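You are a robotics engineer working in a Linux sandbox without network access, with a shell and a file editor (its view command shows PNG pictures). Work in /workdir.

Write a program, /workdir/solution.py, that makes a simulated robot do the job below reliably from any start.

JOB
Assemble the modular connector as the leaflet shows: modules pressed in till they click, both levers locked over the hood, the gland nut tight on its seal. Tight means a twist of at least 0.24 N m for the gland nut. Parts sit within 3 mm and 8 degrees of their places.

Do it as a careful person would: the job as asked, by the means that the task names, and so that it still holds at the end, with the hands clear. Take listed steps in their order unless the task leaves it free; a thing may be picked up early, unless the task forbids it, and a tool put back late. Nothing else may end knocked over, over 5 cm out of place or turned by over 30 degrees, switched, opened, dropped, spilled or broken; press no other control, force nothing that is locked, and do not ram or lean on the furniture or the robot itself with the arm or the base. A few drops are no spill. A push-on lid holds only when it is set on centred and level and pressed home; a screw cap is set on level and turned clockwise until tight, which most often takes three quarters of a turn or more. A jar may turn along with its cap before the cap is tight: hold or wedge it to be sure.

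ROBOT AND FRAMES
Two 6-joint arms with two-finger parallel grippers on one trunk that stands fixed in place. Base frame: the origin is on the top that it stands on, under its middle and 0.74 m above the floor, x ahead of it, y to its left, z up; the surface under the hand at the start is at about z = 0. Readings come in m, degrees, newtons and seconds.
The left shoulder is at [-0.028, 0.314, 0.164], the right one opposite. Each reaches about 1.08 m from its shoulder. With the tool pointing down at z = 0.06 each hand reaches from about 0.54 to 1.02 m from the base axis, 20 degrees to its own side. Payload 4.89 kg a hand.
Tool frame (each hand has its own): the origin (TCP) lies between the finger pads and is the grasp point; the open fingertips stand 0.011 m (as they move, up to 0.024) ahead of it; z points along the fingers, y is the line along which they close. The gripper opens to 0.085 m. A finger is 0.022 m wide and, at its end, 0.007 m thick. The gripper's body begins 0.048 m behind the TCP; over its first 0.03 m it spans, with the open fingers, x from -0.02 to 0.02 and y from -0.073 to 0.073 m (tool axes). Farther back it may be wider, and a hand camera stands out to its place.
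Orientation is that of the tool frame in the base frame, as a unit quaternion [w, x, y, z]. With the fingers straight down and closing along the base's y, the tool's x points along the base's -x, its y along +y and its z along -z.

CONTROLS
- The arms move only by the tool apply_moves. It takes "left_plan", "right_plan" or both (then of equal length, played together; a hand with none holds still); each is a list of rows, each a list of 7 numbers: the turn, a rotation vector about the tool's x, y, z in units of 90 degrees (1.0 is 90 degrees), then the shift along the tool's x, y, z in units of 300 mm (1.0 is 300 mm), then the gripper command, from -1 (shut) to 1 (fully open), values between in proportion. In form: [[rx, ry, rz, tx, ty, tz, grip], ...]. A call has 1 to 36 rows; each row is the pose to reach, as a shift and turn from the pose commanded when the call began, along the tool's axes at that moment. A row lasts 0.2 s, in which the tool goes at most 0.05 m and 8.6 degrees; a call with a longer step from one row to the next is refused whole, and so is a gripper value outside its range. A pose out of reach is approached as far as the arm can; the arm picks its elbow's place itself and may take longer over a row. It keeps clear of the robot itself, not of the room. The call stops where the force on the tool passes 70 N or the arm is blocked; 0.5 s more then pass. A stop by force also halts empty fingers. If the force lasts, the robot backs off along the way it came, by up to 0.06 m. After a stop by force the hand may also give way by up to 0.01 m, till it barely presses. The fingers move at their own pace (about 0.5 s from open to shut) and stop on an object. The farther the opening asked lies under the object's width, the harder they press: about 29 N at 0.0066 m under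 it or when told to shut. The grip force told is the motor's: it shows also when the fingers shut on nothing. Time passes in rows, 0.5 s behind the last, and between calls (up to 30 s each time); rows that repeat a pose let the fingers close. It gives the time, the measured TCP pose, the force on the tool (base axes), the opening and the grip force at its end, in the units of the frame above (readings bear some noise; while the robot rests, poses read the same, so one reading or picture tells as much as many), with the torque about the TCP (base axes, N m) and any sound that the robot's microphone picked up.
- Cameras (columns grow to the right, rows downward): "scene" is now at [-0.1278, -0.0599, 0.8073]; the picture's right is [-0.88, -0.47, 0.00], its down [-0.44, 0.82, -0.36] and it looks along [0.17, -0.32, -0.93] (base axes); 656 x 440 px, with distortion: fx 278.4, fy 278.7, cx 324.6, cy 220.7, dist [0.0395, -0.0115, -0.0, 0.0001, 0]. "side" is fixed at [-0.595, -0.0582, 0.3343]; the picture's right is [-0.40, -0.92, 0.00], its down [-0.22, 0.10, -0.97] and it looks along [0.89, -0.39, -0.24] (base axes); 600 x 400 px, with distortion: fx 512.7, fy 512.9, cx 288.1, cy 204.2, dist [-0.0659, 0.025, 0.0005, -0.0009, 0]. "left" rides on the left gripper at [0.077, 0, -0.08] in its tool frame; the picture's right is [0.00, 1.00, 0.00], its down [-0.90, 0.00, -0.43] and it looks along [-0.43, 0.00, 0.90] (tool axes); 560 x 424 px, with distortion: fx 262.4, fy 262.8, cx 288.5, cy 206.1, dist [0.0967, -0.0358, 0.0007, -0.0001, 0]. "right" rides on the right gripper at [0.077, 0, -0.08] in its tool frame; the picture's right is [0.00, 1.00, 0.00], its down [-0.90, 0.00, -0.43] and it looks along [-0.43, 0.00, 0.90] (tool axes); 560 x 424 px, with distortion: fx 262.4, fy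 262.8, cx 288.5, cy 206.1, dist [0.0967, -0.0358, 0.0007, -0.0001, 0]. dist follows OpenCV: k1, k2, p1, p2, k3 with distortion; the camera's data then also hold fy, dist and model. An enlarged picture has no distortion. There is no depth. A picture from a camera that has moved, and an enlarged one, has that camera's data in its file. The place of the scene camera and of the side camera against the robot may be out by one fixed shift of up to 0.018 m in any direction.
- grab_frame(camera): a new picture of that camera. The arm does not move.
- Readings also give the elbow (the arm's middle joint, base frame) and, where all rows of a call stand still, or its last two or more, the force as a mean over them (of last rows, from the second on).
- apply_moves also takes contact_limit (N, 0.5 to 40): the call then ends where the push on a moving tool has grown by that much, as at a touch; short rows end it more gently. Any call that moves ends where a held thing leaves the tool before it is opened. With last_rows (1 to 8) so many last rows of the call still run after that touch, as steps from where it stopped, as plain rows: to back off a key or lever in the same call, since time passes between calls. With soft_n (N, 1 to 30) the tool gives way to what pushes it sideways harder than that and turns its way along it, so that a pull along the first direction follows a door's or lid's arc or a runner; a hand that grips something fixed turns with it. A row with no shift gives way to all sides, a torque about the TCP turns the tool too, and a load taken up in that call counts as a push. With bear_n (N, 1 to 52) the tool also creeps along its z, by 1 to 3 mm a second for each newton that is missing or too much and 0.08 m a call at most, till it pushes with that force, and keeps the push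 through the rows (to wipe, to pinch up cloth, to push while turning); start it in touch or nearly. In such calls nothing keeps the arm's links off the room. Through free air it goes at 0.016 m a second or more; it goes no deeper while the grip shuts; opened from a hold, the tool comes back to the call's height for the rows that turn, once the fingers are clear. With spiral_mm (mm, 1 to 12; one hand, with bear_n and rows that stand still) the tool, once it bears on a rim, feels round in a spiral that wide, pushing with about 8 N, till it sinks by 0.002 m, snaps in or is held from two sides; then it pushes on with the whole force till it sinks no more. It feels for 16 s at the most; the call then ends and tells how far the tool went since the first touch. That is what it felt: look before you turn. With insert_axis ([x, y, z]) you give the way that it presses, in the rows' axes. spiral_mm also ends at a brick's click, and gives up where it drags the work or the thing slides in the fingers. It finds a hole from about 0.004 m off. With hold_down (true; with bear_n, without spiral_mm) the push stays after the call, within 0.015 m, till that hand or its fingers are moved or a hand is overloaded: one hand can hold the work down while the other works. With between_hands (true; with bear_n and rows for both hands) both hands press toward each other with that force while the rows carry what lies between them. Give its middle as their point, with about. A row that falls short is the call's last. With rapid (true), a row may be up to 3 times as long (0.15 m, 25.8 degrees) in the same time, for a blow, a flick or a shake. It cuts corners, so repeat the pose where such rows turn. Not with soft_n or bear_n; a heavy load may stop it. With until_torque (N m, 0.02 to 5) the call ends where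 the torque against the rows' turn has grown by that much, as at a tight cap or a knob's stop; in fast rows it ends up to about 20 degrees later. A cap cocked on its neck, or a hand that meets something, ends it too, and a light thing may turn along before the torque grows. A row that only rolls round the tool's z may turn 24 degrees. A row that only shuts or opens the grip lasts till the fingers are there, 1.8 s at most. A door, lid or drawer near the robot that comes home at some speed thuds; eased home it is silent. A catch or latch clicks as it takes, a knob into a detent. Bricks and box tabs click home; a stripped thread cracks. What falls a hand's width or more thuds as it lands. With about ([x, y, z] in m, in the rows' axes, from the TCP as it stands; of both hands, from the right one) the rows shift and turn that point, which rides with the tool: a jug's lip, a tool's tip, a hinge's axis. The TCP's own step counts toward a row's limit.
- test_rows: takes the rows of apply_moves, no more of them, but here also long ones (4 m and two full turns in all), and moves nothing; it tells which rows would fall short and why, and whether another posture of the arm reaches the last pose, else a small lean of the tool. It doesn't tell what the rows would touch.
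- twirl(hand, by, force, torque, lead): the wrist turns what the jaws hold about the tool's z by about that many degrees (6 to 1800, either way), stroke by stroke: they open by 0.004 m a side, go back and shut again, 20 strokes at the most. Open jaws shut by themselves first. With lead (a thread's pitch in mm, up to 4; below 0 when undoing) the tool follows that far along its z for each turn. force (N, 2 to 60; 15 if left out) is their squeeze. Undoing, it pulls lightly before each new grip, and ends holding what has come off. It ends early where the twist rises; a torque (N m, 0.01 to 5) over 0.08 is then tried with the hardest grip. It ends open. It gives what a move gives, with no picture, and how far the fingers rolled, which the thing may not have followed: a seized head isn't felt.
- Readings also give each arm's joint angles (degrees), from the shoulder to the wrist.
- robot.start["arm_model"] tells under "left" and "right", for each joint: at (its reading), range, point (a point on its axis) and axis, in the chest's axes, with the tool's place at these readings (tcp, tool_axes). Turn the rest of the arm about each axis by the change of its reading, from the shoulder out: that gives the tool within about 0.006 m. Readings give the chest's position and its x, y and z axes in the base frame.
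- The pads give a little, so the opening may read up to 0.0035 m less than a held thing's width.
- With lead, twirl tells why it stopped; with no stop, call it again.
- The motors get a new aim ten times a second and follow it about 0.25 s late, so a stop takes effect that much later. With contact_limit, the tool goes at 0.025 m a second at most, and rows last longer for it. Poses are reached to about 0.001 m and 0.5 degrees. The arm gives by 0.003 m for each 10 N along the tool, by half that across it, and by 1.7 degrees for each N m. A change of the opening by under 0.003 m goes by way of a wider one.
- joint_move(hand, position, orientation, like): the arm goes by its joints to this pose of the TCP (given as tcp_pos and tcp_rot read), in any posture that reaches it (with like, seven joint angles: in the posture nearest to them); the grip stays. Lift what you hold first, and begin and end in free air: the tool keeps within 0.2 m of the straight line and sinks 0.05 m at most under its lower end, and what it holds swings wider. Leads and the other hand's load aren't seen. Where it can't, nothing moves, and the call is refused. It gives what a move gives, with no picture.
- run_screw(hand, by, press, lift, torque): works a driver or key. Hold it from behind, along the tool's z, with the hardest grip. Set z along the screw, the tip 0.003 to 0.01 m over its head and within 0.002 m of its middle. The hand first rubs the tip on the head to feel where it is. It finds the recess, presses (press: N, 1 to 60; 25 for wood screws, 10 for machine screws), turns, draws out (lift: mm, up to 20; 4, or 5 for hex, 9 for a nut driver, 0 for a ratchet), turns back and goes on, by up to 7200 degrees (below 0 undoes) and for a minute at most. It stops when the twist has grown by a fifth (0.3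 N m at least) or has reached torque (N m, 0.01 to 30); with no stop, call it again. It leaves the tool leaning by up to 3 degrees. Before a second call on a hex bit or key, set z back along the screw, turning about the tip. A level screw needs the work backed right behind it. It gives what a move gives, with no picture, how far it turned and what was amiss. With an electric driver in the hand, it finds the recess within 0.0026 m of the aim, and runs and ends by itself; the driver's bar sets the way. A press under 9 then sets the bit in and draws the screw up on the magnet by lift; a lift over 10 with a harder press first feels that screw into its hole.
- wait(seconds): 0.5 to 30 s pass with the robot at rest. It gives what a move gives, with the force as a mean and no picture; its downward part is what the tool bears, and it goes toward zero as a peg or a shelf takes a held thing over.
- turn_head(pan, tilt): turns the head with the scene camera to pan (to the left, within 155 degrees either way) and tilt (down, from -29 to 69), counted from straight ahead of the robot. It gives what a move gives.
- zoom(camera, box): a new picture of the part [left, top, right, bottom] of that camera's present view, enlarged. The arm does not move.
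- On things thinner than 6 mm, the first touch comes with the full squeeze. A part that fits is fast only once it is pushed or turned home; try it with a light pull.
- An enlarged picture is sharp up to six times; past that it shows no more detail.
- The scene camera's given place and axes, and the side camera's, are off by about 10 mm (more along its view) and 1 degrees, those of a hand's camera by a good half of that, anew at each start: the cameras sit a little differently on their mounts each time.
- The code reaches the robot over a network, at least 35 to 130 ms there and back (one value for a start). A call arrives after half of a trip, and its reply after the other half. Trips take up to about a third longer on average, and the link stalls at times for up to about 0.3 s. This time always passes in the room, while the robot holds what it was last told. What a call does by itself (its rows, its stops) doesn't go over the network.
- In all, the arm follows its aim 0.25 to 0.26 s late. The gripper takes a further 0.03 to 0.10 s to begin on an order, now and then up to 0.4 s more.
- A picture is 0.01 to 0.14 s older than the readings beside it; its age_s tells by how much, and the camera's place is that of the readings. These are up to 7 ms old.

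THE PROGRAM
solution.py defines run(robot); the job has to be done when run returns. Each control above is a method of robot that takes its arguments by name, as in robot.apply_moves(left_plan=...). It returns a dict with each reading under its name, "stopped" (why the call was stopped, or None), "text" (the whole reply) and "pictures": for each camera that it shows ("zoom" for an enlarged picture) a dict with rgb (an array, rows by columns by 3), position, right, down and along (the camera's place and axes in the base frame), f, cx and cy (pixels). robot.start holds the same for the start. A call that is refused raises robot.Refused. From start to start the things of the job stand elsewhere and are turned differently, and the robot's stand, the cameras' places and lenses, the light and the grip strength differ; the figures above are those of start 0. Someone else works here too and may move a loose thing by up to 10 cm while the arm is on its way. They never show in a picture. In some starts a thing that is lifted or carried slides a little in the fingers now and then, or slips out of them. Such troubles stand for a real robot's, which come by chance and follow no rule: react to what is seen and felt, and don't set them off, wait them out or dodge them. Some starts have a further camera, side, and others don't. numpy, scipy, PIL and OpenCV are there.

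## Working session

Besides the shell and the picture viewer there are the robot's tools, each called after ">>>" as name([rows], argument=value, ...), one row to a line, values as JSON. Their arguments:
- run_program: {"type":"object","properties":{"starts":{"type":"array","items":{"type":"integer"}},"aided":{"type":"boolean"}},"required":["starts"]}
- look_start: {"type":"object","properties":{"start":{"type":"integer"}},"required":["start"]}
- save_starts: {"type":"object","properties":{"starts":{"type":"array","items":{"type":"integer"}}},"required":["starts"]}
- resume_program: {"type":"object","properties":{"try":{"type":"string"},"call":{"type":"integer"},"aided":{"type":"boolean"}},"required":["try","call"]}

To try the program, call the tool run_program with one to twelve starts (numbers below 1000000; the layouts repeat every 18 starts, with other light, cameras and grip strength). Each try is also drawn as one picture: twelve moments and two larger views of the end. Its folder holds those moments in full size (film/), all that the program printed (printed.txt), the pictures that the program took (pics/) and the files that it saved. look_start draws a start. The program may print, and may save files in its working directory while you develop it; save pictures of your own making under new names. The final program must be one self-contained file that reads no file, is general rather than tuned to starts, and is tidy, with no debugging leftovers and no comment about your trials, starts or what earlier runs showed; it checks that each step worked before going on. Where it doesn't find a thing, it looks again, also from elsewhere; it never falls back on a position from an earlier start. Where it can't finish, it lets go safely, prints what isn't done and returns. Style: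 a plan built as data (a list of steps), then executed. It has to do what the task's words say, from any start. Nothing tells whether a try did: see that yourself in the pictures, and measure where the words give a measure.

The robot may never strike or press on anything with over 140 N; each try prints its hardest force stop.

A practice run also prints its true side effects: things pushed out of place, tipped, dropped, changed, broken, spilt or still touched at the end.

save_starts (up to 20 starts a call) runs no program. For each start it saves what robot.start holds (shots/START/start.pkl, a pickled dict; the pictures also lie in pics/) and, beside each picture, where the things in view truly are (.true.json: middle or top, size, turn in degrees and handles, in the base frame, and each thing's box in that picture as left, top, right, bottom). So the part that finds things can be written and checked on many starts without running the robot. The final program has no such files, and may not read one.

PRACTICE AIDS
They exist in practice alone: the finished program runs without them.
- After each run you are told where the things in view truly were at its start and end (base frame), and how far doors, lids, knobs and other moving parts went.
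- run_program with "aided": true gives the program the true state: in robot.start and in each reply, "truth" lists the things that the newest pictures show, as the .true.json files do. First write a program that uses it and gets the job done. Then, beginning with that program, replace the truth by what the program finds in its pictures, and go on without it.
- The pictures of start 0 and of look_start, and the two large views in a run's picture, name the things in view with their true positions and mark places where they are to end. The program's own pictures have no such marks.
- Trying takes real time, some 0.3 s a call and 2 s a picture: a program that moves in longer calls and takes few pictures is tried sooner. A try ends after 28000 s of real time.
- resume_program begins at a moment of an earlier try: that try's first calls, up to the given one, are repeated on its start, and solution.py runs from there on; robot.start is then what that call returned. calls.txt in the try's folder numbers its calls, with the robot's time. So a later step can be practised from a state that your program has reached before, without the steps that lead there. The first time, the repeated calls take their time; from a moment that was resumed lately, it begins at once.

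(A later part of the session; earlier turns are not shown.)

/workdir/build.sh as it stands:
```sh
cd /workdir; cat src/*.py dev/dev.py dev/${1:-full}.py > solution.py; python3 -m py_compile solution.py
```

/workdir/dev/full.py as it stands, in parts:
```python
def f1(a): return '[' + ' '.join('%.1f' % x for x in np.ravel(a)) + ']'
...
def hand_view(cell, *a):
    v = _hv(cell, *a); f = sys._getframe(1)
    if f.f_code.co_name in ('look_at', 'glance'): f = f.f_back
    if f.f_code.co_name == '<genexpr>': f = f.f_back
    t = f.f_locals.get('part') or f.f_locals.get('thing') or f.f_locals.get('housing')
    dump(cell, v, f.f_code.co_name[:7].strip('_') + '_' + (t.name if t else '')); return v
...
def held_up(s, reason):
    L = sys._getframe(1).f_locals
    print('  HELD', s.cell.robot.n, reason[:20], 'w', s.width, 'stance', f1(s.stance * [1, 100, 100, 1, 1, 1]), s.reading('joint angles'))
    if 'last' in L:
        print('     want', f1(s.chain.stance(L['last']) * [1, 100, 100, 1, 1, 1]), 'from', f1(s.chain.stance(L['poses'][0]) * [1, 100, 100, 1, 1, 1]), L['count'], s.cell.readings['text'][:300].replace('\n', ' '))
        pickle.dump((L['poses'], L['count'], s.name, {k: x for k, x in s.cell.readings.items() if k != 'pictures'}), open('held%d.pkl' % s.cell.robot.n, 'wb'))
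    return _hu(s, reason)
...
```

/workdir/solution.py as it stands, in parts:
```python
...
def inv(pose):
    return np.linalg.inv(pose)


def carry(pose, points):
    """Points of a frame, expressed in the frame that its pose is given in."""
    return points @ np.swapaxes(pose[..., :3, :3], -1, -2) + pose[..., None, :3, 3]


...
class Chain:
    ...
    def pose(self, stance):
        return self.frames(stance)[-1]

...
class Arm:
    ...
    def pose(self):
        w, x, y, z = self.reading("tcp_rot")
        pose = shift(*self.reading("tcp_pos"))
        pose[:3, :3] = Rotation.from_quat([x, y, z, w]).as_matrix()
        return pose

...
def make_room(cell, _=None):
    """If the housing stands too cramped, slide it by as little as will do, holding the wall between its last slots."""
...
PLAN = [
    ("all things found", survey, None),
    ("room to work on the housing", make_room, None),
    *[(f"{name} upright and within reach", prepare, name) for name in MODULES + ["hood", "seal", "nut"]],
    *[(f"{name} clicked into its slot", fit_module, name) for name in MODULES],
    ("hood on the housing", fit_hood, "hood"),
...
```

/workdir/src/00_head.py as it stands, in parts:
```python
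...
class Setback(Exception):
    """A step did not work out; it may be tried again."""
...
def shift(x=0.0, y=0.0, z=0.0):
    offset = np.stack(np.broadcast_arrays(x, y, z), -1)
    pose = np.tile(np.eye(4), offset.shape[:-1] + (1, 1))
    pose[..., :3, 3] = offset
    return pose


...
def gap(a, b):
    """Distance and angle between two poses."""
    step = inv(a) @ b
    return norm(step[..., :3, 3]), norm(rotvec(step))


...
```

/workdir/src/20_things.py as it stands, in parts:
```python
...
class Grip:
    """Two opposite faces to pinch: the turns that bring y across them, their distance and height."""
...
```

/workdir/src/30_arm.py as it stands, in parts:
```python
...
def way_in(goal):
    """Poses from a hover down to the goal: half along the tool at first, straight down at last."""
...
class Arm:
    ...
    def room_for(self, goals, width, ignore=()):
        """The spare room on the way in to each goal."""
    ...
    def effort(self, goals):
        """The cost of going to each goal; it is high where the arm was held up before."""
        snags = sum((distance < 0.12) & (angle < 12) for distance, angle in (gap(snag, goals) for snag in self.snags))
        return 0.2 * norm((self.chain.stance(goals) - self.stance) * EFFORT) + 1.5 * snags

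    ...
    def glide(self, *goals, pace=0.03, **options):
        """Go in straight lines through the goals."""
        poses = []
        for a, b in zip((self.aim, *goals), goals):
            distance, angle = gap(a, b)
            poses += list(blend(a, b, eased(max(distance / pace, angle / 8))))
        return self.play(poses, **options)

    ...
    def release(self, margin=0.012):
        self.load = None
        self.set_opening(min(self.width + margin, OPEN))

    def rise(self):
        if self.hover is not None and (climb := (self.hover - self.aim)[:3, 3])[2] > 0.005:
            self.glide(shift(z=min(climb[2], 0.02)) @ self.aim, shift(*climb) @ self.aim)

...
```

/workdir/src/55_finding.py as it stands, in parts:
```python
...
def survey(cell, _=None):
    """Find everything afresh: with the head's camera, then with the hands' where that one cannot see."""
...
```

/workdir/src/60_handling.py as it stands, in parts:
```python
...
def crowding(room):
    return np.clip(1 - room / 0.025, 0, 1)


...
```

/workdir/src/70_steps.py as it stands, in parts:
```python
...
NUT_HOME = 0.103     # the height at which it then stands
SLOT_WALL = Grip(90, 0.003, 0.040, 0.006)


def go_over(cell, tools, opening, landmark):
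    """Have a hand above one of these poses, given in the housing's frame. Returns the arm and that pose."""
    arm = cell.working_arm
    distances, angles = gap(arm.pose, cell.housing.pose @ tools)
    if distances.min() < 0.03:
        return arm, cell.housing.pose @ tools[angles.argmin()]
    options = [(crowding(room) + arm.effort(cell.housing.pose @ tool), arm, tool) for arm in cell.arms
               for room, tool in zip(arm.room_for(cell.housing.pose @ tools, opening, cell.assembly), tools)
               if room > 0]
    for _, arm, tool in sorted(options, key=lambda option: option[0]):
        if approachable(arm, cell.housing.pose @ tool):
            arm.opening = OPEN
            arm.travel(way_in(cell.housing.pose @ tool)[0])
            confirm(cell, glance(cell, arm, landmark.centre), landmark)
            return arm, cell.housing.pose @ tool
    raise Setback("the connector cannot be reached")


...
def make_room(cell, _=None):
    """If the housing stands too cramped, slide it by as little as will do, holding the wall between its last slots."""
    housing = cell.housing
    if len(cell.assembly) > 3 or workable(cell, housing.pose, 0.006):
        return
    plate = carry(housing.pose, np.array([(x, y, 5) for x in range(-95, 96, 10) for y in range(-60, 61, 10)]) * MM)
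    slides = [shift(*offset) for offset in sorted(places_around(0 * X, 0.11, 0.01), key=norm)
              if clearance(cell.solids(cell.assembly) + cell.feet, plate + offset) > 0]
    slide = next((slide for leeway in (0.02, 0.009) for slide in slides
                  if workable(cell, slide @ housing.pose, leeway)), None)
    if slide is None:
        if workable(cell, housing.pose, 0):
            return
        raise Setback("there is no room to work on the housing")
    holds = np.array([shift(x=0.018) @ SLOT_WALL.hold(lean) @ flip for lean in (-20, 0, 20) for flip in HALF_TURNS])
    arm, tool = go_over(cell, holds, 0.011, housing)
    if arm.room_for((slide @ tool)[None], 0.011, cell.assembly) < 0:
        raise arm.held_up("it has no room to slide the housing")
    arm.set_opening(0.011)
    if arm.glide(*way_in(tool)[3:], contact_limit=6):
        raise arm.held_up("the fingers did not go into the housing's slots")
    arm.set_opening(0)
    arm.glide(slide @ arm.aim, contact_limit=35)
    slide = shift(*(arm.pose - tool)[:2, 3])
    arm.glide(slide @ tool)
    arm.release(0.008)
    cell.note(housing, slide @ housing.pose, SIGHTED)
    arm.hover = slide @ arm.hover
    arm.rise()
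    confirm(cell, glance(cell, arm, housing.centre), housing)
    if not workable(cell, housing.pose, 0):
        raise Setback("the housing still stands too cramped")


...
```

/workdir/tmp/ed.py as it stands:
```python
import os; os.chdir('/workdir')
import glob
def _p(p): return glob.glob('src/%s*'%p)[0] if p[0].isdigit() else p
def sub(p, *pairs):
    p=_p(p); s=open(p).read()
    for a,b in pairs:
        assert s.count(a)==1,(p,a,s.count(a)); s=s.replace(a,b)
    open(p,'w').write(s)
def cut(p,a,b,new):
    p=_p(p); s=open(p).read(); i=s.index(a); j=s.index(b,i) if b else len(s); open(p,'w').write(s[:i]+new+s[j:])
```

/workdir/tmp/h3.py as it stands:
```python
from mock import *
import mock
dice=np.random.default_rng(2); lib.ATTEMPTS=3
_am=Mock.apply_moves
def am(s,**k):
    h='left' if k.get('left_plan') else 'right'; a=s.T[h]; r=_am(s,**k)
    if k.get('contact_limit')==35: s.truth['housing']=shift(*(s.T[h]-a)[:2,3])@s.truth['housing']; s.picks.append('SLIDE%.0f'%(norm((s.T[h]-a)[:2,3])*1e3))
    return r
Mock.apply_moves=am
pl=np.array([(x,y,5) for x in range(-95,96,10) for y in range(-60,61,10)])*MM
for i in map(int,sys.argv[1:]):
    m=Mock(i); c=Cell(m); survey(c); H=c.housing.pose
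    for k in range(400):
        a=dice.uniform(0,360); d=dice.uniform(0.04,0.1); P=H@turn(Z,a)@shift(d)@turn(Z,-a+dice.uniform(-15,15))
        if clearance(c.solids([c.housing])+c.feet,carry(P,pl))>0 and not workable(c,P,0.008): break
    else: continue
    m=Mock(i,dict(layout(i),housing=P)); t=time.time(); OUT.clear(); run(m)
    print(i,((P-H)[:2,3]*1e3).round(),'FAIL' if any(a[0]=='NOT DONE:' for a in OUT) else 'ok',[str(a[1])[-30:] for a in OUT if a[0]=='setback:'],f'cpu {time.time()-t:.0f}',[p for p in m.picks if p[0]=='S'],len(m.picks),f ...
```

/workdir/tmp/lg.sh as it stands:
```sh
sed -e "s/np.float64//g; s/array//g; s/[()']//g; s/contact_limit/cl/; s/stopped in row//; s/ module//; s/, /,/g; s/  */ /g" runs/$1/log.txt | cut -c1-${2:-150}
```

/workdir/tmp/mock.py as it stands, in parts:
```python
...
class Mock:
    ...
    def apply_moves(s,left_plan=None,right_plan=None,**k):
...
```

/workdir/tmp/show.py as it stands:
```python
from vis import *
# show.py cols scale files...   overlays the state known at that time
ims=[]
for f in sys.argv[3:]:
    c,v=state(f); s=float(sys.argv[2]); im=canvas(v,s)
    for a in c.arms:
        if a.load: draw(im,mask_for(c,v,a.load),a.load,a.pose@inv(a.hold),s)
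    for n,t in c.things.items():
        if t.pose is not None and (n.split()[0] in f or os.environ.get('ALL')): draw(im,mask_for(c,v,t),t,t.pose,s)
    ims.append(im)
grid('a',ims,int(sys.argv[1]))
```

>>> run_program(starts=[116,118,119])

```text
start 116: the program ran to its end; ended at 558 s after 254 calls; force stops 0; side effects: none; picture: runs/027_start116/film.png
truly, at the start (base frame, m): connector housing middle [0.183, 0.045, 0.024], turned 99.0 degrees; connector hood middle [0.034, 0.1, 0.037], turned -18.0 degrees; gland seal middle [0.105, 0.183, 0.011], turned 37.0 degrees; grey power module middle [0.353, -0.053, 0.021], turned -133.0 degrees; orange signal module middle [0.366, -0.164, 0.021], turned 56.0 degrees; green data module middle [0.252, -0.287, 0.021], turned 89.0 degrees; blue air module middle [0.336, 0.003, 0.021], turned 167.0 degrees; gland nut middle [0.38, 0.243, 0.011], turned -173.0 degrees
truly, at the end (base frame, m): connector housing middle [0.183, 0.045, 0.024], turned 99.0 degrees; connector hood middle [0.183, 0.045, 0.077], turned 98.0 degrees; gland seal middle [0.183, 0.045, 0.111], turned -4.0 degrees; grey power module middle [0.187, 0.018, 0.045], turned 99.0 degrees; orange signal module middle [0.185, 0.036, 0.045], turned -81.0 degrees; green data module middle [0.182, 0.054, 0.045], turned 99.0 degrees; blue air module middle [0.179, 0.072, 0.045], turned -81.0 degrees; gland nut middle [0.183, 0.045, 0.114], turned -113.0 degrees
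truly, parts that move: right locking lever turns from 0 (shut) to 50 (open) degrees: 50 at the start, -0 to 50 on the way, 0 at the end; left locking lever turns from 0 (shut) to 50 (open) degrees: 50 at the start, -0 to 50 on the way, 0 at the end
done: all things found
done: room to work on the housing
done: grey module upright and within reach
done: orange module upright and within reach
done: green module upright and within reach
done: blue module upright and within reach
done: hood upright and within reach
done: seal upright and within reach
done: nut upright and within reach
done: grey module clicked into its slot
done: orange module clicked into its slot
done: green module clicked into its slot
done: blue module clicked into its slot
done: hood on the housing
done: first lever locked
done: second lever locked
done: seal in the gland
done: gland nut tight
done: hands clear

start 118: the program ran to its end; ended at 999 s after 378 calls; force stops 0; side effects: none; picture: runs/027_start118/film.png
truly, at the start (base frame, m): connector housing middle [0.199, 0.314, 0.024], turned -129.0 degrees; connector hood middle [0.228, 0.168, 0.037], turned -150.0 degrees; gland seal middle [0.202, 0.022, 0.011], turned -53.0 degrees; grey power module middle [0.26, 0.475, 0.021], turned -147.0 degrees; orange signal module middle [0.471, 0.468, 0.021], turned 12.0 degrees; green data module middle [0.565, 0.464, 0.021], turned 118.0 degrees; blue air module middle [0.388, 0.232, 0.021], turned 13.0 degrees; gland nut middle [-0.035, 0.249, 0.011], turned 173.0 degrees; leaflet middle [0.4, 0.03, 0.133], turned -136.0 degrees; module board middle [0.346, 0.46, 0.009], turned -135.0 degrees
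truly, at the end (base frame, m): connector housing middle [0.199, 0.314, 0.024], turned -129.0 degrees; connector hood middle [0.199, 0.314, 0.077], turned 50.0 degrees; gland seal middle [0.199, 0.314, 0.111], turned -116.0 degrees; grey power module middle [0.216, 0.335, 0.045], turned 51.0 degrees; orange signal module middle [0.205, 0.321, 0.045], turned -129.0 degrees; green data module middle [0.193, 0.307, 0.045], turned 51.0 degrees; blue air module middle [0.182, 0.293, 0.045], turned -129.0 degrees; gland nut middle [0.199, 0.314, 0.114], turned 113.0 degrees
truly, parts that move: left locking lever turns from 0 (shut) to 50 (open) degrees: 50 at the start, -0 to 50 on the way, 0 at the end; right locking lever turns from 0 (shut) to 50 (open) degrees: 50 at the start, -0 to 50 on the way, 0 at the end
done: all things found
setback: the right arm was held up: the fingers did not go into the housing's slots
done: room to work on the housing
done: grey module upright and within reach
done: orange module upright and within reach
done: green module upright and within reach
done: blue module upright and within reach
done: hood upright and within reach
done: seal upright and within reach
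done: nut upright and within reach
done: grey module clicked into its slot
done: orange module clicked into its slot
done: green module clicked into its slot
done: blue module clicked into its slot
done: hood on the housing
done: first lever locked
done: second lever locked
done: seal in the gland
done: gland nut tight
done: hands clear

start 119: the program ran to its end; ended at 902 s after 336 calls; force stops 0; side effects: none; picture: runs/027_start119/film.png
truly, at the start (base frame, m): connector housing middle [0.205, 0.29, 0.024], turned -135.0 degrees; connector hood middle [0.123, 0.089, 0.037], turned -134.0 degrees; gland seal middle [0.354, 0.309, 0.011], turned 5.0 degrees; grey power module middle [0.345, 0.61, 0.021], turned -92.0 degrees; orange signal module middle [0.437, 0.421, 0.007], turned -47.0 degrees; green data module middle [0.069, 0.297, 0.007], turned -115.0 degrees; blue air module middle [0.231, 0.446, 0.021], turned 3.0 degrees; gland nut middle [0.247, 0.196, 0.011], turned 136.0 degrees; leaflet middle [0.414, 0.038, 0.133], turned -140.0 degrees
truly, at the end (base frame, m): connector housing middle [0.205, 0.29, 0.024], turned -135.0 degrees; connector hood middle [0.205, 0.29, 0.077], turned -136.0 degrees; gland seal middle [0.205, 0.29, 0.111], turned 37.0 degrees; grey power module middle [0.224, 0.309, 0.045], turned 45.0 degrees; orange signal module middle [0.211, 0.296, 0.045], turned -135.0 degrees; green data module middle [0.199, 0.284, 0.045], turned 45.0 degrees; blue air module middle [0.186, 0.271, 0.045], turned -135.0 degrees; gland nut middle [0.205, 0.29, 0.114], turned -44.0 degrees
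truly, parts that move: left locking lever turns from 0 (shut) to 50 (open) degrees: 50 at the start, -0 to 50 on the way, 0 at the end; right locking lever turns from 0 (shut) to 50 (open) degrees: 50 at the start, -0 to 50 on the way, 0 at the end
done: all things found
done: room to work on the housing
done: grey module upright and within reach
done: orange module upright and within reach
done: green module upright and within reach
done: blue module upright and within reach
done: hood upright and within reach
done: seal upright and within reach
done: nut upright and within reach
done: grey module clicked into its slot
done: orange module clicked into its slot
done: green module clicked into its slot
done: blue module clicked into its slot
done: hood on the housing
done: first lever locked
done: second lever locked
done: seal in the gland
done: gland nut tight
done: hands clear
```

```bash
cd /workdir; cp solution.py tmp/clean_027.py; cat dev/full.py > dev/cramp.py; cat >> dev/cramp.py <<'E'
_wk = workable
def cramp(cell, _=None):
    global workable
    workable = lambda cell, pose, leeway: leeway == 0 or not _wk(cell, pose, -0.006)
    try: make_room(cell)
    except Setback:
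        a = cell.working_arm; print('  TOOL in housing', f1(carry(inv(cell.housing.pose) @ a.pose, np.array([[0, 0, 0.024]])) * 1e3), f1((inv(cell.housing.pose) @ a.pose)[:3, 2] * 100))
        hand_view(cell, a, a.pose[:3, 3], 0.05); raise
    finally: workable = _wk
PLAN.insert(1, ('cramped', cramp, None))
E
(cat dev/cramp.py; echo "del PLAN[3:]; ATTEMPTS = 1; SAFE_STOP.clear()") > dev/cramp1.py; bash build.sh cramp1
```

```text
(no output)
```

>>> run_program(starts=[118,1], aided=true)

```text
start 118: the program ran to its end; ended at 117 s after 40 calls; force stops 0; side effects: none; picture: runs/028_start118/film.png
truly, at the start (base frame, m): connector housing middle [0.199, 0.314, 0.024], turned -129.0 degrees; connector hood middle [0.228, 0.168, 0.037], turned -150.0 degrees; gland seal middle [0.202, 0.022, 0.011], turned -53.0 degrees; grey power module middle [0.26, 0.475, 0.021], turned -147.0 degrees; orange signal module middle [0.471, 0.468, 0.021], turned 12.0 degrees; green data module middle [0.565, 0.464, 0.021], turned 118.0 degrees; blue air module middle [0.388, 0.232, 0.021], turned 13.0 degrees; gland nut middle [-0.035, 0.249, 0.011], turned 173.0 degrees; leaflet middle [0.4, 0.03, 0.133], turned -136.0 degrees; module board middle [0.346, 0.46, 0.009], turned -135.0 degrees
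truly, at the end (base frame, m): connector housing middle [0.199, 0.314, 0.024], turned -129.0 degrees; connector hood middle [0.228, 0.168, 0.037], turned -150.0 degrees; gland seal middle [0.202, 0.022, 0.011], turned -53.0 degrees; grey power module middle [0.26, 0.475, 0.021], turned -147.0 degrees; orange signal module middle [0.471, 0.468, 0.021], turned 12.0 degrees; green data module middle [0.565, 0.464, 0.021], turned 118.0 degrees; blue air module middle [0.388, 0.232, 0.021], turned 13.0 degrees; gland nut middle [-0.035, 0.249, 0.011], turned 173.0 degrees; right locking lever middle [0.162, 0.268, 0.026], turned to 50.0 degrees (shut 0.0, open 50.0); left locking lever middle [0.237, 0.36, 0.026], turned to 50.0 degrees (shut 0.0, open 50.0); module board middle [0.346, 0.46, 0.009], turned -135.0 degrees; leaflet middle [0.4, 0.03, 0.133], turned -136.0 degrees
truly, parts that move: left locking lever turns from 0 (shut) to 50 (open) degrees: 50 at the start, 50 to 50 on the way, 50 at the end; right locking lever turns from 0 (shut) to 50 (open) degrees: 50 at the start, 50 to 50 on the way, 50 at the end
done: all things found
right arm was held up: it has no room to slide the housing; real 63 cpu 9 MB 283;

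start 1: the program ran to its end; ended at 118 s after 40 calls; force stops 0; side effects: none; picture: runs/028_start1/film.png
truly, at the start (base frame, m): connector housing middle [0.205, 0.29, 0.024], turned -135.0 degrees; connector hood middle [0.161, 0.088, 0.037], turned -158.0 degrees; gland seal middle [0.087, 0.154, 0.011], turned -37.0 degrees; grey power module middle [0.335, 0.357, 0.007], turned -15.0 degrees; orange signal module middle [0.337, 0.285, 0.021], turned 68.0 degrees; green data module middle [0.29, 0.376, 0.021], turned -119.0 degrees; blue air module middle [0.341, 0.509, 0.007], turned -101.0 degrees; gland nut middle [0.273, 0.208, 0.011], turned 63.0 degrees; leaflet middle [0.419, 0.061, 0.133], turned -130.0 degrees; module board middle [0.382, 0.447, 0.009], turned -164.0 degrees
truly, at the end (base frame, m): connector housing middle [0.205, 0.29, 0.024], turned -135.0 degrees; connector hood middle [0.161, 0.088, 0.037], turned -158.0 degrees; gland seal middle [0.087, 0.154, 0.011], turned -37.0 degrees; grey power module middle [0.335, 0.357, 0.007], turned -15.0 degrees; orange signal module middle [0.337, 0.285, 0.021], turned 68.0 degrees; green data module middle [0.29, 0.376, 0.021], turned -119.0 degrees; blue air module middle [0.341, 0.509, 0.007], turned -101.0 degrees; gland nut middle [0.273, 0.208, 0.011], turned 63.0 degrees; right locking lever middle [0.163, 0.248, 0.026], turned to 50.0 degrees (shut 0.0, open 50.0); left locking lever middle [0.247, 0.332, 0.026], turned to 50.0 degrees (shut 0.0, open 50.0); module board middle [0.382, 0.447, 0.009], turned -164.0 degrees; leaflet middle [0.419, 0.061, 0.133], turned -130.0 degrees
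truly, parts that move: left locking lever turns from 0 (shut) to 50 (open) degrees: 50 at the start, 50 to 50 on the way, 50 at the end; right locking lever turns from 0 (shut) to 50 (open) degrees: 50 at the start, 50 to 50 on the way, 50 at the end
done: all things found
right arm was held up: it has no room to slide the housing; real 67 cpu 10 MB 287;
```

```bash
cd /workdir; for s in 118 1; do bash tmp/lg.sh 028_start$s 170; done; ALL=1 python3 tmp/show.py 2 1 /workdir/runs/028_*/*cramp*.png
```

```text
done: all things found
 confirm 39 housing [0.0 0.0] 0.94 err [-0.0 0.4 3.0] z 27 tilt 0.0/0 yaw -128.8/-129
 HELD 39 it has no room to sl w 0.0852 stance [69.4 72.0 21.3 0.1 -0.0 -71.7] [69.4,36.1,0.0,73.2,109.3,89.9,-71.7]
 TOOL in housing [17.4 -0.4 111.2] [0.2 0.1 -100.0]
setback: the right arm was held up: it has no room to slide the housing
NOT DONE: cramped
NOT DONE: room to work on the housing
real 63 cpu 9 MB 283
done: all things found
 confirm 39 housing [0.0 0.0] 0.94 err [0.2 0.0 3.0] z 27 tilt 0.0/0 yaw -135.1/-135
 HELD 39 it has no room to sl w 0.0852 stance [68.4 69.7 21.3 0.1 0.0 -66.3] [68.4,33.1,0.0,78.2,111.2,90.1,-66.3]
 TOOL in housing [18.3 0.1 111.3] [0.2 0.1 -100.0]
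setback: the right arm was held up: it has no room to slide the housing
NOT DONE: cramped
NOT DONE: room to work on the housing
real 67 cpu 10 MB 287
```

```bash
cd /workdir/tmp; cat > e5.py <<'E'
from ed import *
cut('70','def go_over','    for _, arm, tool in sorted','''def go_over(cell, tools, opening, landmark, onward=shift()):
    """Have a hand above one of these poses, given in the housing's frame, with room to move onward from it.

    Returns the arm and that pose.
    """
    arm, poses = cell.working_arm, cell.housing.pose @ tools
    distances, angles = gap(arm.pose, poses)
    if distances.min() < 0.03:
        return arm, poses[angles.argmin()]
    options = []
    for arm in cell.arms:
        room = np.min([arm.room_for(goals, opening, cell.assembly) for goals in (poses, onward @ poses)], 0)
        options += [(cost, arm, tool) for cost, tool in zip((crowding(room) + arm.effort(poses))[room > 0],
                                                            tools[room > 0])]
''')
sub('70',('''0.011, housing)
    if arm.room_for((slide @ tool)[None], 0.011, cell.assembly) < 0:
        raise arm.held_up("it has no room to slide the housing")
''','''0.011, housing, onward=slide)
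'''),("workable(cell, housing.pose, 0.006)","workable(cell, housing.pose, 0.002)"))
E
python3 e5.py; cd ..; bash build.sh cramp1
```

```text
(no output)
```

>>> run_program(starts=[1], aided=true)

```text
start 1: the program ran to its end; ended at 127 s after 42 calls; force stops 0; side effects: x2 housing is still touched; picture: runs/029_start1/film.png
truly, at the start (base frame, m): connector housing middle [0.205, 0.29, 0.024], turned -135.0 degrees; connector hood middle [0.161, 0.088, 0.037], turned -158.0 degrees; gland seal middle [0.087, 0.154, 0.011], turned -37.0 degrees; grey power module middle [0.335, 0.357, 0.007], turned -15.0 degrees; orange signal module middle [0.337, 0.285, 0.021], turned 68.0 degrees; green data module middle [0.29, 0.376, 0.021], turned -119.0 degrees; blue air module middle [0.341, 0.509, 0.007], turned -101.0 degrees; gland nut middle [0.273, 0.208, 0.011], turned 63.0 degrees; leaflet middle [0.419, 0.061, 0.133], turned -130.0 degrees; module board middle [0.382, 0.447, 0.009], turned -164.0 degrees
truly, at the end (base frame, m): connector housing middle [0.205, 0.29, 0.024], turned -135.0 degrees; connector hood middle [0.161, 0.088, 0.037], turned -158.0 degrees; gland seal middle [0.087, 0.154, 0.011], turned -37.0 degrees; grey power module middle [0.335, 0.357, 0.007], turned -15.0 degrees; orange signal module middle [0.337, 0.285, 0.021], turned 68.0 degrees; green data module middle [0.29, 0.376, 0.021], turned -119.0 degrees; blue air module middle [0.341, 0.509, 0.007], turned -101.0 degrees; gland nut middle [0.273, 0.208, 0.011], turned 63.0 degrees; right locking lever middle [0.163, 0.248, 0.026], turned to 50.0 degrees (shut 0.0, open 50.0); left locking lever middle [0.247, 0.332, 0.026], turned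 to 50.0 degrees (shut 0.0, open 50.0); module board middle [0.382, 0.447, 0.009], turned -164.0 degrees; leaflet middle [0.419, 0.061, 0.133], turned -130.0 degrees
truly, parts that move: left locking lever turns from 0 (shut) to 50 (open) degrees: 50 at the start, 50 to 50 on the way, 50 at the end; right locking lever turns from 0 (shut) to 50 (open) degrees: 50 at the start, 50 to 50 on the way, 50 at the end
done: all things found
right arm was held up: the fingers did not go into the housing's slots; real 64 cpu 11 MB 287;
```

```bash
cd /workdir; for s in 1; do bash tmp/lg.sh 029_start$s 170; done; ALL=1 python3 tmp/show.py 2 1.5 /workdir/runs/029_*/*cramp*.png
```

```text
done: all things found
 confirm 39 housing [0.1 -0.3] 0.79 err [0.4 -0.3 3.0] z 27 tilt 0.0/0 yaw -135.1/-135
 # 41 r {cl: 6} [0.1965,0.2727,0.0645] F [-0.6,-0.8,0.1] M [0.0,0.01,-0.01] w 0.0105 0.1 10 right hand: the force on 
 HELD 41 the fingers did not w 0.0105 stance [61.3 64.9 12.8 -5.9 19.2 -72.6] [61.2,33.8,0.0,93.2,132.9,70.7,-72.5]
 TOOL in housing [18.3 -2.5 42.0] [-0.0 -34.3 -93.9]
setback: the right arm was held up: the fingers did not go into the housings slots
NOT DONE: cramped
NOT DONE: room to work on the housing
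real 64 cpu 11 MB 287
```

View /workdir/tmp/a.jpg

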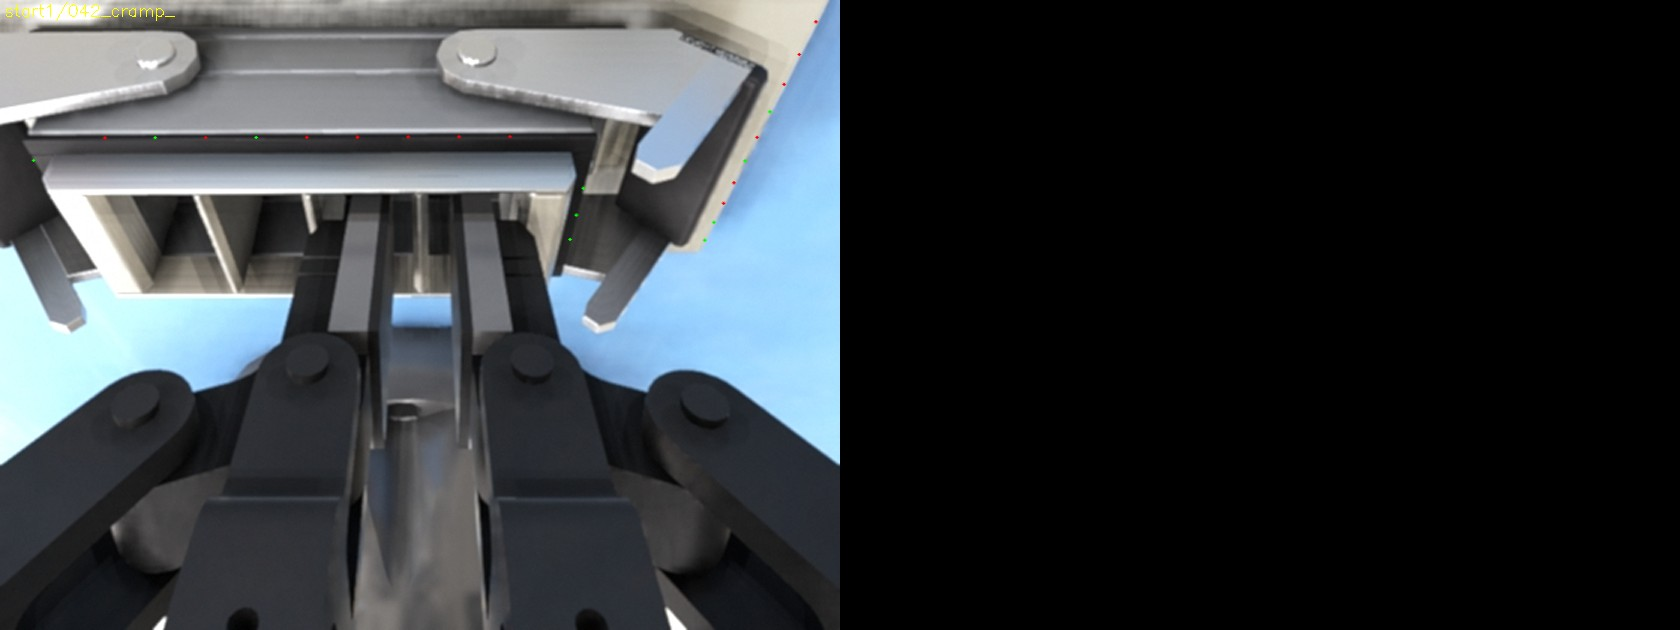

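```bash
cd /workdir/tmp; cat > e6.py <<'E'
from ed import *
sub('70',("Grip(90, 0.003, 0.040, 0.006)","Grip(90, 0.003, 0.042)"),
('''    if arm.glide(*way_in(tool)[3:], contact_limit=6):
        raise arm.held_up("the fingers did not go into''','''    arm.glide(*way_in(tool)[3:], contact_limit=6)
    if gap(arm.pose, tool)[0] > 0.003:
        raise arm.held_up("the fingers did not go into'''))
E
python3 e6.py; cd ..; bash build.sh cramp1
```

```text
(no output)
```

>>> run_program(starts=[1,8], aided=true)

```text
start 1: the program ran to its end; ended at 133 s after 47 calls; force stops 0; side effects: none; picture: runs/030_start1/film.png
truly, at the start (base frame, m): connector housing middle [0.205, 0.29, 0.024], turned -135.0 degrees; connector hood middle [0.161, 0.088, 0.037], turned -158.0 degrees; gland seal middle [0.087, 0.154, 0.011], turned -37.0 degrees; grey power module middle [0.335, 0.357, 0.007], turned -15.0 degrees; orange signal module middle [0.337, 0.285, 0.021], turned 68.0 degrees; green data module middle [0.29, 0.376, 0.021], turned -119.0 degrees; blue air module middle [0.341, 0.509, 0.007], turned -101.0 degrees; gland nut middle [0.273, 0.208, 0.011], turned 63.0 degrees; leaflet middle [0.419, 0.061, 0.133], turned -130.0 degrees; module board middle [0.382, 0.447, 0.009], turned -164.0 degrees
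truly, at the end (base frame, m): connector housing middle [0.193, 0.302, 0.024], turned -135.0 degrees; connector hood middle [0.161, 0.088, 0.037], turned -158.0 degrees; gland seal middle [0.087, 0.154, 0.011], turned -37.0 degrees; grey power module middle [0.335, 0.357, 0.007], turned -15.0 degrees; orange signal module middle [0.337, 0.285, 0.021], turned 68.0 degrees; green data module middle [0.29, 0.376, 0.021], turned -119.0 degrees; blue air module middle [0.341, 0.509, 0.007], turned -101.0 degrees; gland nut middle [0.273, 0.208, 0.011], turned 63.0 degrees; right locking lever middle [0.151, 0.26, 0.026], turned to 50.0 degrees (shut 0.0, open 50.0); left locking lever middle [0.235, 0.345, 0.026], turned to 50.0 degrees (shut 0.0, open 50.0); module board middle [0.382, 0.447, 0.009], turned -164.0 degrees; leaflet middle [0.419, 0.061, 0.133], turned -130.0 degrees
truly, parts that move: left locking lever turns from 0 (shut) to 50 (open) degrees: 50 at the start, 50 to 50 on the way, 50 at the end; right locking lever turns from 0 (shut) to 50 (open) degrees: 50 at the start, 50 to 50 on the way, 50 at the end
done: room to work on the housing
real 71 cpu 10 MB 287;

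start 8: the program ran to its end; ended at 100 s after 38 calls; force stops 0; side effects: none; picture: runs/030_start8/film.png
truly, at the start (base frame, m): connector housing middle [0.183, 0.045, 0.024], turned 99.0 degrees; connector hood middle [0.034, 0.1, 0.037], turned -18.0 degrees; gland seal middle [0.105, 0.183, 0.011], turned 37.0 degrees; grey power module middle [0.353, -0.053, 0.021], turned -133.0 degrees; orange signal module middle [0.366, -0.164, 0.021], turned 56.0 degrees; green data module middle [0.252, -0.287, 0.021], turned 89.0 degrees; blue air module middle [0.336, 0.003, 0.021], turned 167.0 degrees; gland nut middle [0.38, 0.243, 0.011], turned -173.0 degrees
truly, at the end (base frame, m): connector housing middle [0.183, 0.045, 0.024], turned 99.0 degrees; connector hood middle [0.034, 0.1, 0.037], turned -18.0 degrees; gland seal middle [0.105, 0.183, 0.011], turned 37.0 degrees; grey power module middle [0.353, -0.053, 0.021], turned -133.0 degrees; orange signal module middle [0.366, -0.164, 0.021], turned 56.0 degrees; green data module middle [0.252, -0.287, 0.021], turned 89.0 degrees; blue air module middle [0.336, 0.003, 0.021], turned 167.0 degrees; gland nut middle [0.38, 0.243, 0.011], turned -173.0 degrees; right locking lever middle [0.174, 0.104, 0.026], turned to 50.0 degrees (shut 0.0, open 50.0); left locking lever middle [0.192, -0.014, 0.026], turned to 50.0 degrees (shut 0.0, open 50.0); leaflet middle [-0.166, 0.072, 0.133], turned 88.0 degrees; module board middle [0.18, -0.17, 0.009], turned 90.0 degrees
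truly, parts that move: right locking lever turns from 0 (shut) to 50 (open) degrees: 50 at the start, 50 to 50 on the way, 50 at the end; left locking lever turns from 0 (shut) to 50 (open) degrees: 50 at the start, 50 to 50 on the way, 50 at the end
done: room to work on the housing
real 56 cpu 12 MB 263;
```

```bash
cd /workdir; for s in 1 8; do bash tmp/lg.sh 030_start$s 170; done
```

```text
done: all things found
 confirm 39 housing [-0.0 -0.1] 0.80 err [0.3 -0.2 3.0] z 27 tilt 0.0/0 yaw -135.0/-135
 # 41 r {cl: 6} [0.1984,0.2717,0.066] F [-0.3,-1.7,2.3] M [-0.01,-0.03,-0.01] w 0.0108 0.0 
 # 43 r {cl: 35} [0.1822,0.287,0.0647] F [-6.8,8.8,0.9] M [0.16,0.1,0.06] w 0.0027 17.7 2 right hand: the force on t 
 confirm 47 housing [1.6 -1.4] 0.60 err [-2.2 2.1 3.0] z 27 tilt 0.0/0 yaw -135.0/-135
done: cramped
done: room to work on the housing
real 71 cpu 10 MB 287
done: all things found
done: cramped
done: room to work on the housing
real 56 cpu 12 MB 263
```

```bash
cd /workdir; cat src/00_head.py > solution.py; cat >> solution.py <<'E'
def run(robot):
    r = robot.start
    for k in range(10):
        w, x, y, z = r['right_tcp_rot']; R = Rotation.from_quat([x, y, z, w]).as_matrix()
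        d = R.T @ np.array([-0.707, 0.707, 0]) * (0.004 if k < 7 else -0.008) / 0.3
        r = robot.apply_moves(right_plan=[[0, 0, 0, *(d * s), -1] for s in (0.5, 1, 1)], contact_limit=40)
        print(r['right_tcp_pos'], r['right_contact_force'], r['right_moment'], r['stopped'])
E
```

```text
(no output)
```

>>> resume_program(try="030_start1", call=42)

```text
start 1: the program ran to its end; ended at 137 s after 10 calls; force stops 0; side effects: x2 housing is still touched; picture: runs/031_start1/film.png
truly, at the start (base frame, m): connector housing middle [0.205, 0.29, 0.024], turned -135.0 degrees; connector hood middle [0.161, 0.088, 0.037], turned -158.0 degrees; gland seal middle [0.087, 0.154, 0.011], turned -37.0 degrees; grey power module middle [0.335, 0.357, 0.007], turned -15.0 degrees; orange signal module middle [0.337, 0.285, 0.021], turned 68.0 degrees; green data module middle [0.29, 0.376, 0.021], turned -119.0 degrees; blue air module middle [0.341, 0.509, 0.007], turned -101.0 degrees; gland nut middle [0.273, 0.208, 0.011], turned 63.0 degrees; leaflet middle [0.419, 0.061, 0.133], turned -130.0 degrees; module board middle [0.382, 0.447, 0.009], turned -164.0 degrees
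truly, at the end (base frame, m): connector housing middle [0.199, 0.294, 0.024], turned -133.0 degrees; connector hood middle [0.161, 0.088, 0.037], turned -158.0 degrees; gland seal middle [0.087, 0.154, 0.011], turned -37.0 degrees; grey power module middle [0.335, 0.357, 0.007], turned -15.0 degrees; orange signal module middle [0.337, 0.285, 0.021], turned 68.0 degrees; green data module middle [0.29, 0.376, 0.021], turned -119.0 degrees; blue air module middle [0.341, 0.509, 0.007], turned -101.0 degrees; gland nut middle [0.273, 0.208, 0.011], turned 63.0 degrees; right locking lever middle [0.158, 0.251, 0.026], turned to 50.0 degrees (shut 0.0, open 50.0); left locking lever middle [0.24, 0.337, 0.026], turned to 50.0 degrees (shut 0.0, open 50.0); module board middle [0.382, 0.447, 0.009], turned -164.0 degrees; leaflet middle [0.419, 0.061, 0.133], turned -130.0 degrees
truly, parts that move: left locking lever turns from 0 (shut) to 50 (open) degrees: 50 at the start, 50 to 50 on the way, 50 at the end; right locking lever turns from 0 (shut) to 50 (open) degrees: 50 at the start, 50 to 50 on the way, 50 at the end
[0.1979, 0.2717, 0.0654] [6.4, -11.0, 3.0] [-0.13, -0.08, -0.02] None
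[0.1949, 0.2742, 0.0651] [6.4, -10.9, 2.0] [-0.26, -0.13, -0.09] None
[0.1925, 0.277, 0.0648] [6.8, -11.6, 1.8] [-0.21, -0.11, -0.12] None
[0.1898, 0.2798, 0.0645] [7.0, -10.6, 1.9] [-0.27, -0.13, -0.19] None
[0.1879, 0.282, 0.0643] [7.6, -11.1, 1.3] [-0.2, -0.12, -0.21] None
[0.1842, 0.2857, 0.0646] [6.6, -10.1, 0.2] [-0.12, -0.03, -0.19] None
[0.181, 0.2888, 0.0646] [7.5, -10.5, 0.8] [-0.11, -0.02, -0.23] None
[0.1815, 0.2878, 0.0644] [-6.4, 8.4, 0.5] [0.22, 0.2, -0.2] None
[0.1862, 0.2823, 0.0645] [-9.2, 7.1, -0.3] [0.13, 0.11, 0.26] None
[0.1908, 0.277, 0.0647] [-10.0, 7.6, 0.6] [0.13, 0.11, 0.28] None
```

```bash
cd /workdir/tmp; cat > e7.py <<'E'
from ed import *
cut('70','    arm.glide(slide @ arm.aim, contact_limit=35)','''    if not workable(cell, housing.pose, 0):
        raise Setback("the housing still''','''    arm.glide(slide @ arm.aim, pace=0.002, contact_limit=40)
    arm.hover = arm.pose @ inv(tool) @ arm.hover
    arm.glide(arm.pose)
    arm.release(0.008)
    arm.rise()
    survey(cell)
''')
E
python3 e7.py; sed -i 's/==35/==40/' h3.py; cd ..; sed -i 's/leeway == 0 or not _wk(cell, pose, -0.006)/leeway == 0 or not _wk(cell, pose, -0.008)/' dev/cramp.py; (cat dev/cramp.py dev/drops_only.py; echo "SALT, CHANCE, ROWS = 5, {'': 0.25, 'hood': 0.7, 'nut': 0.5, 'seal': 0.5}, (3, 44)") > dev/cramp1.py; bash build.sh cramp1
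```

```text
(no output)
```

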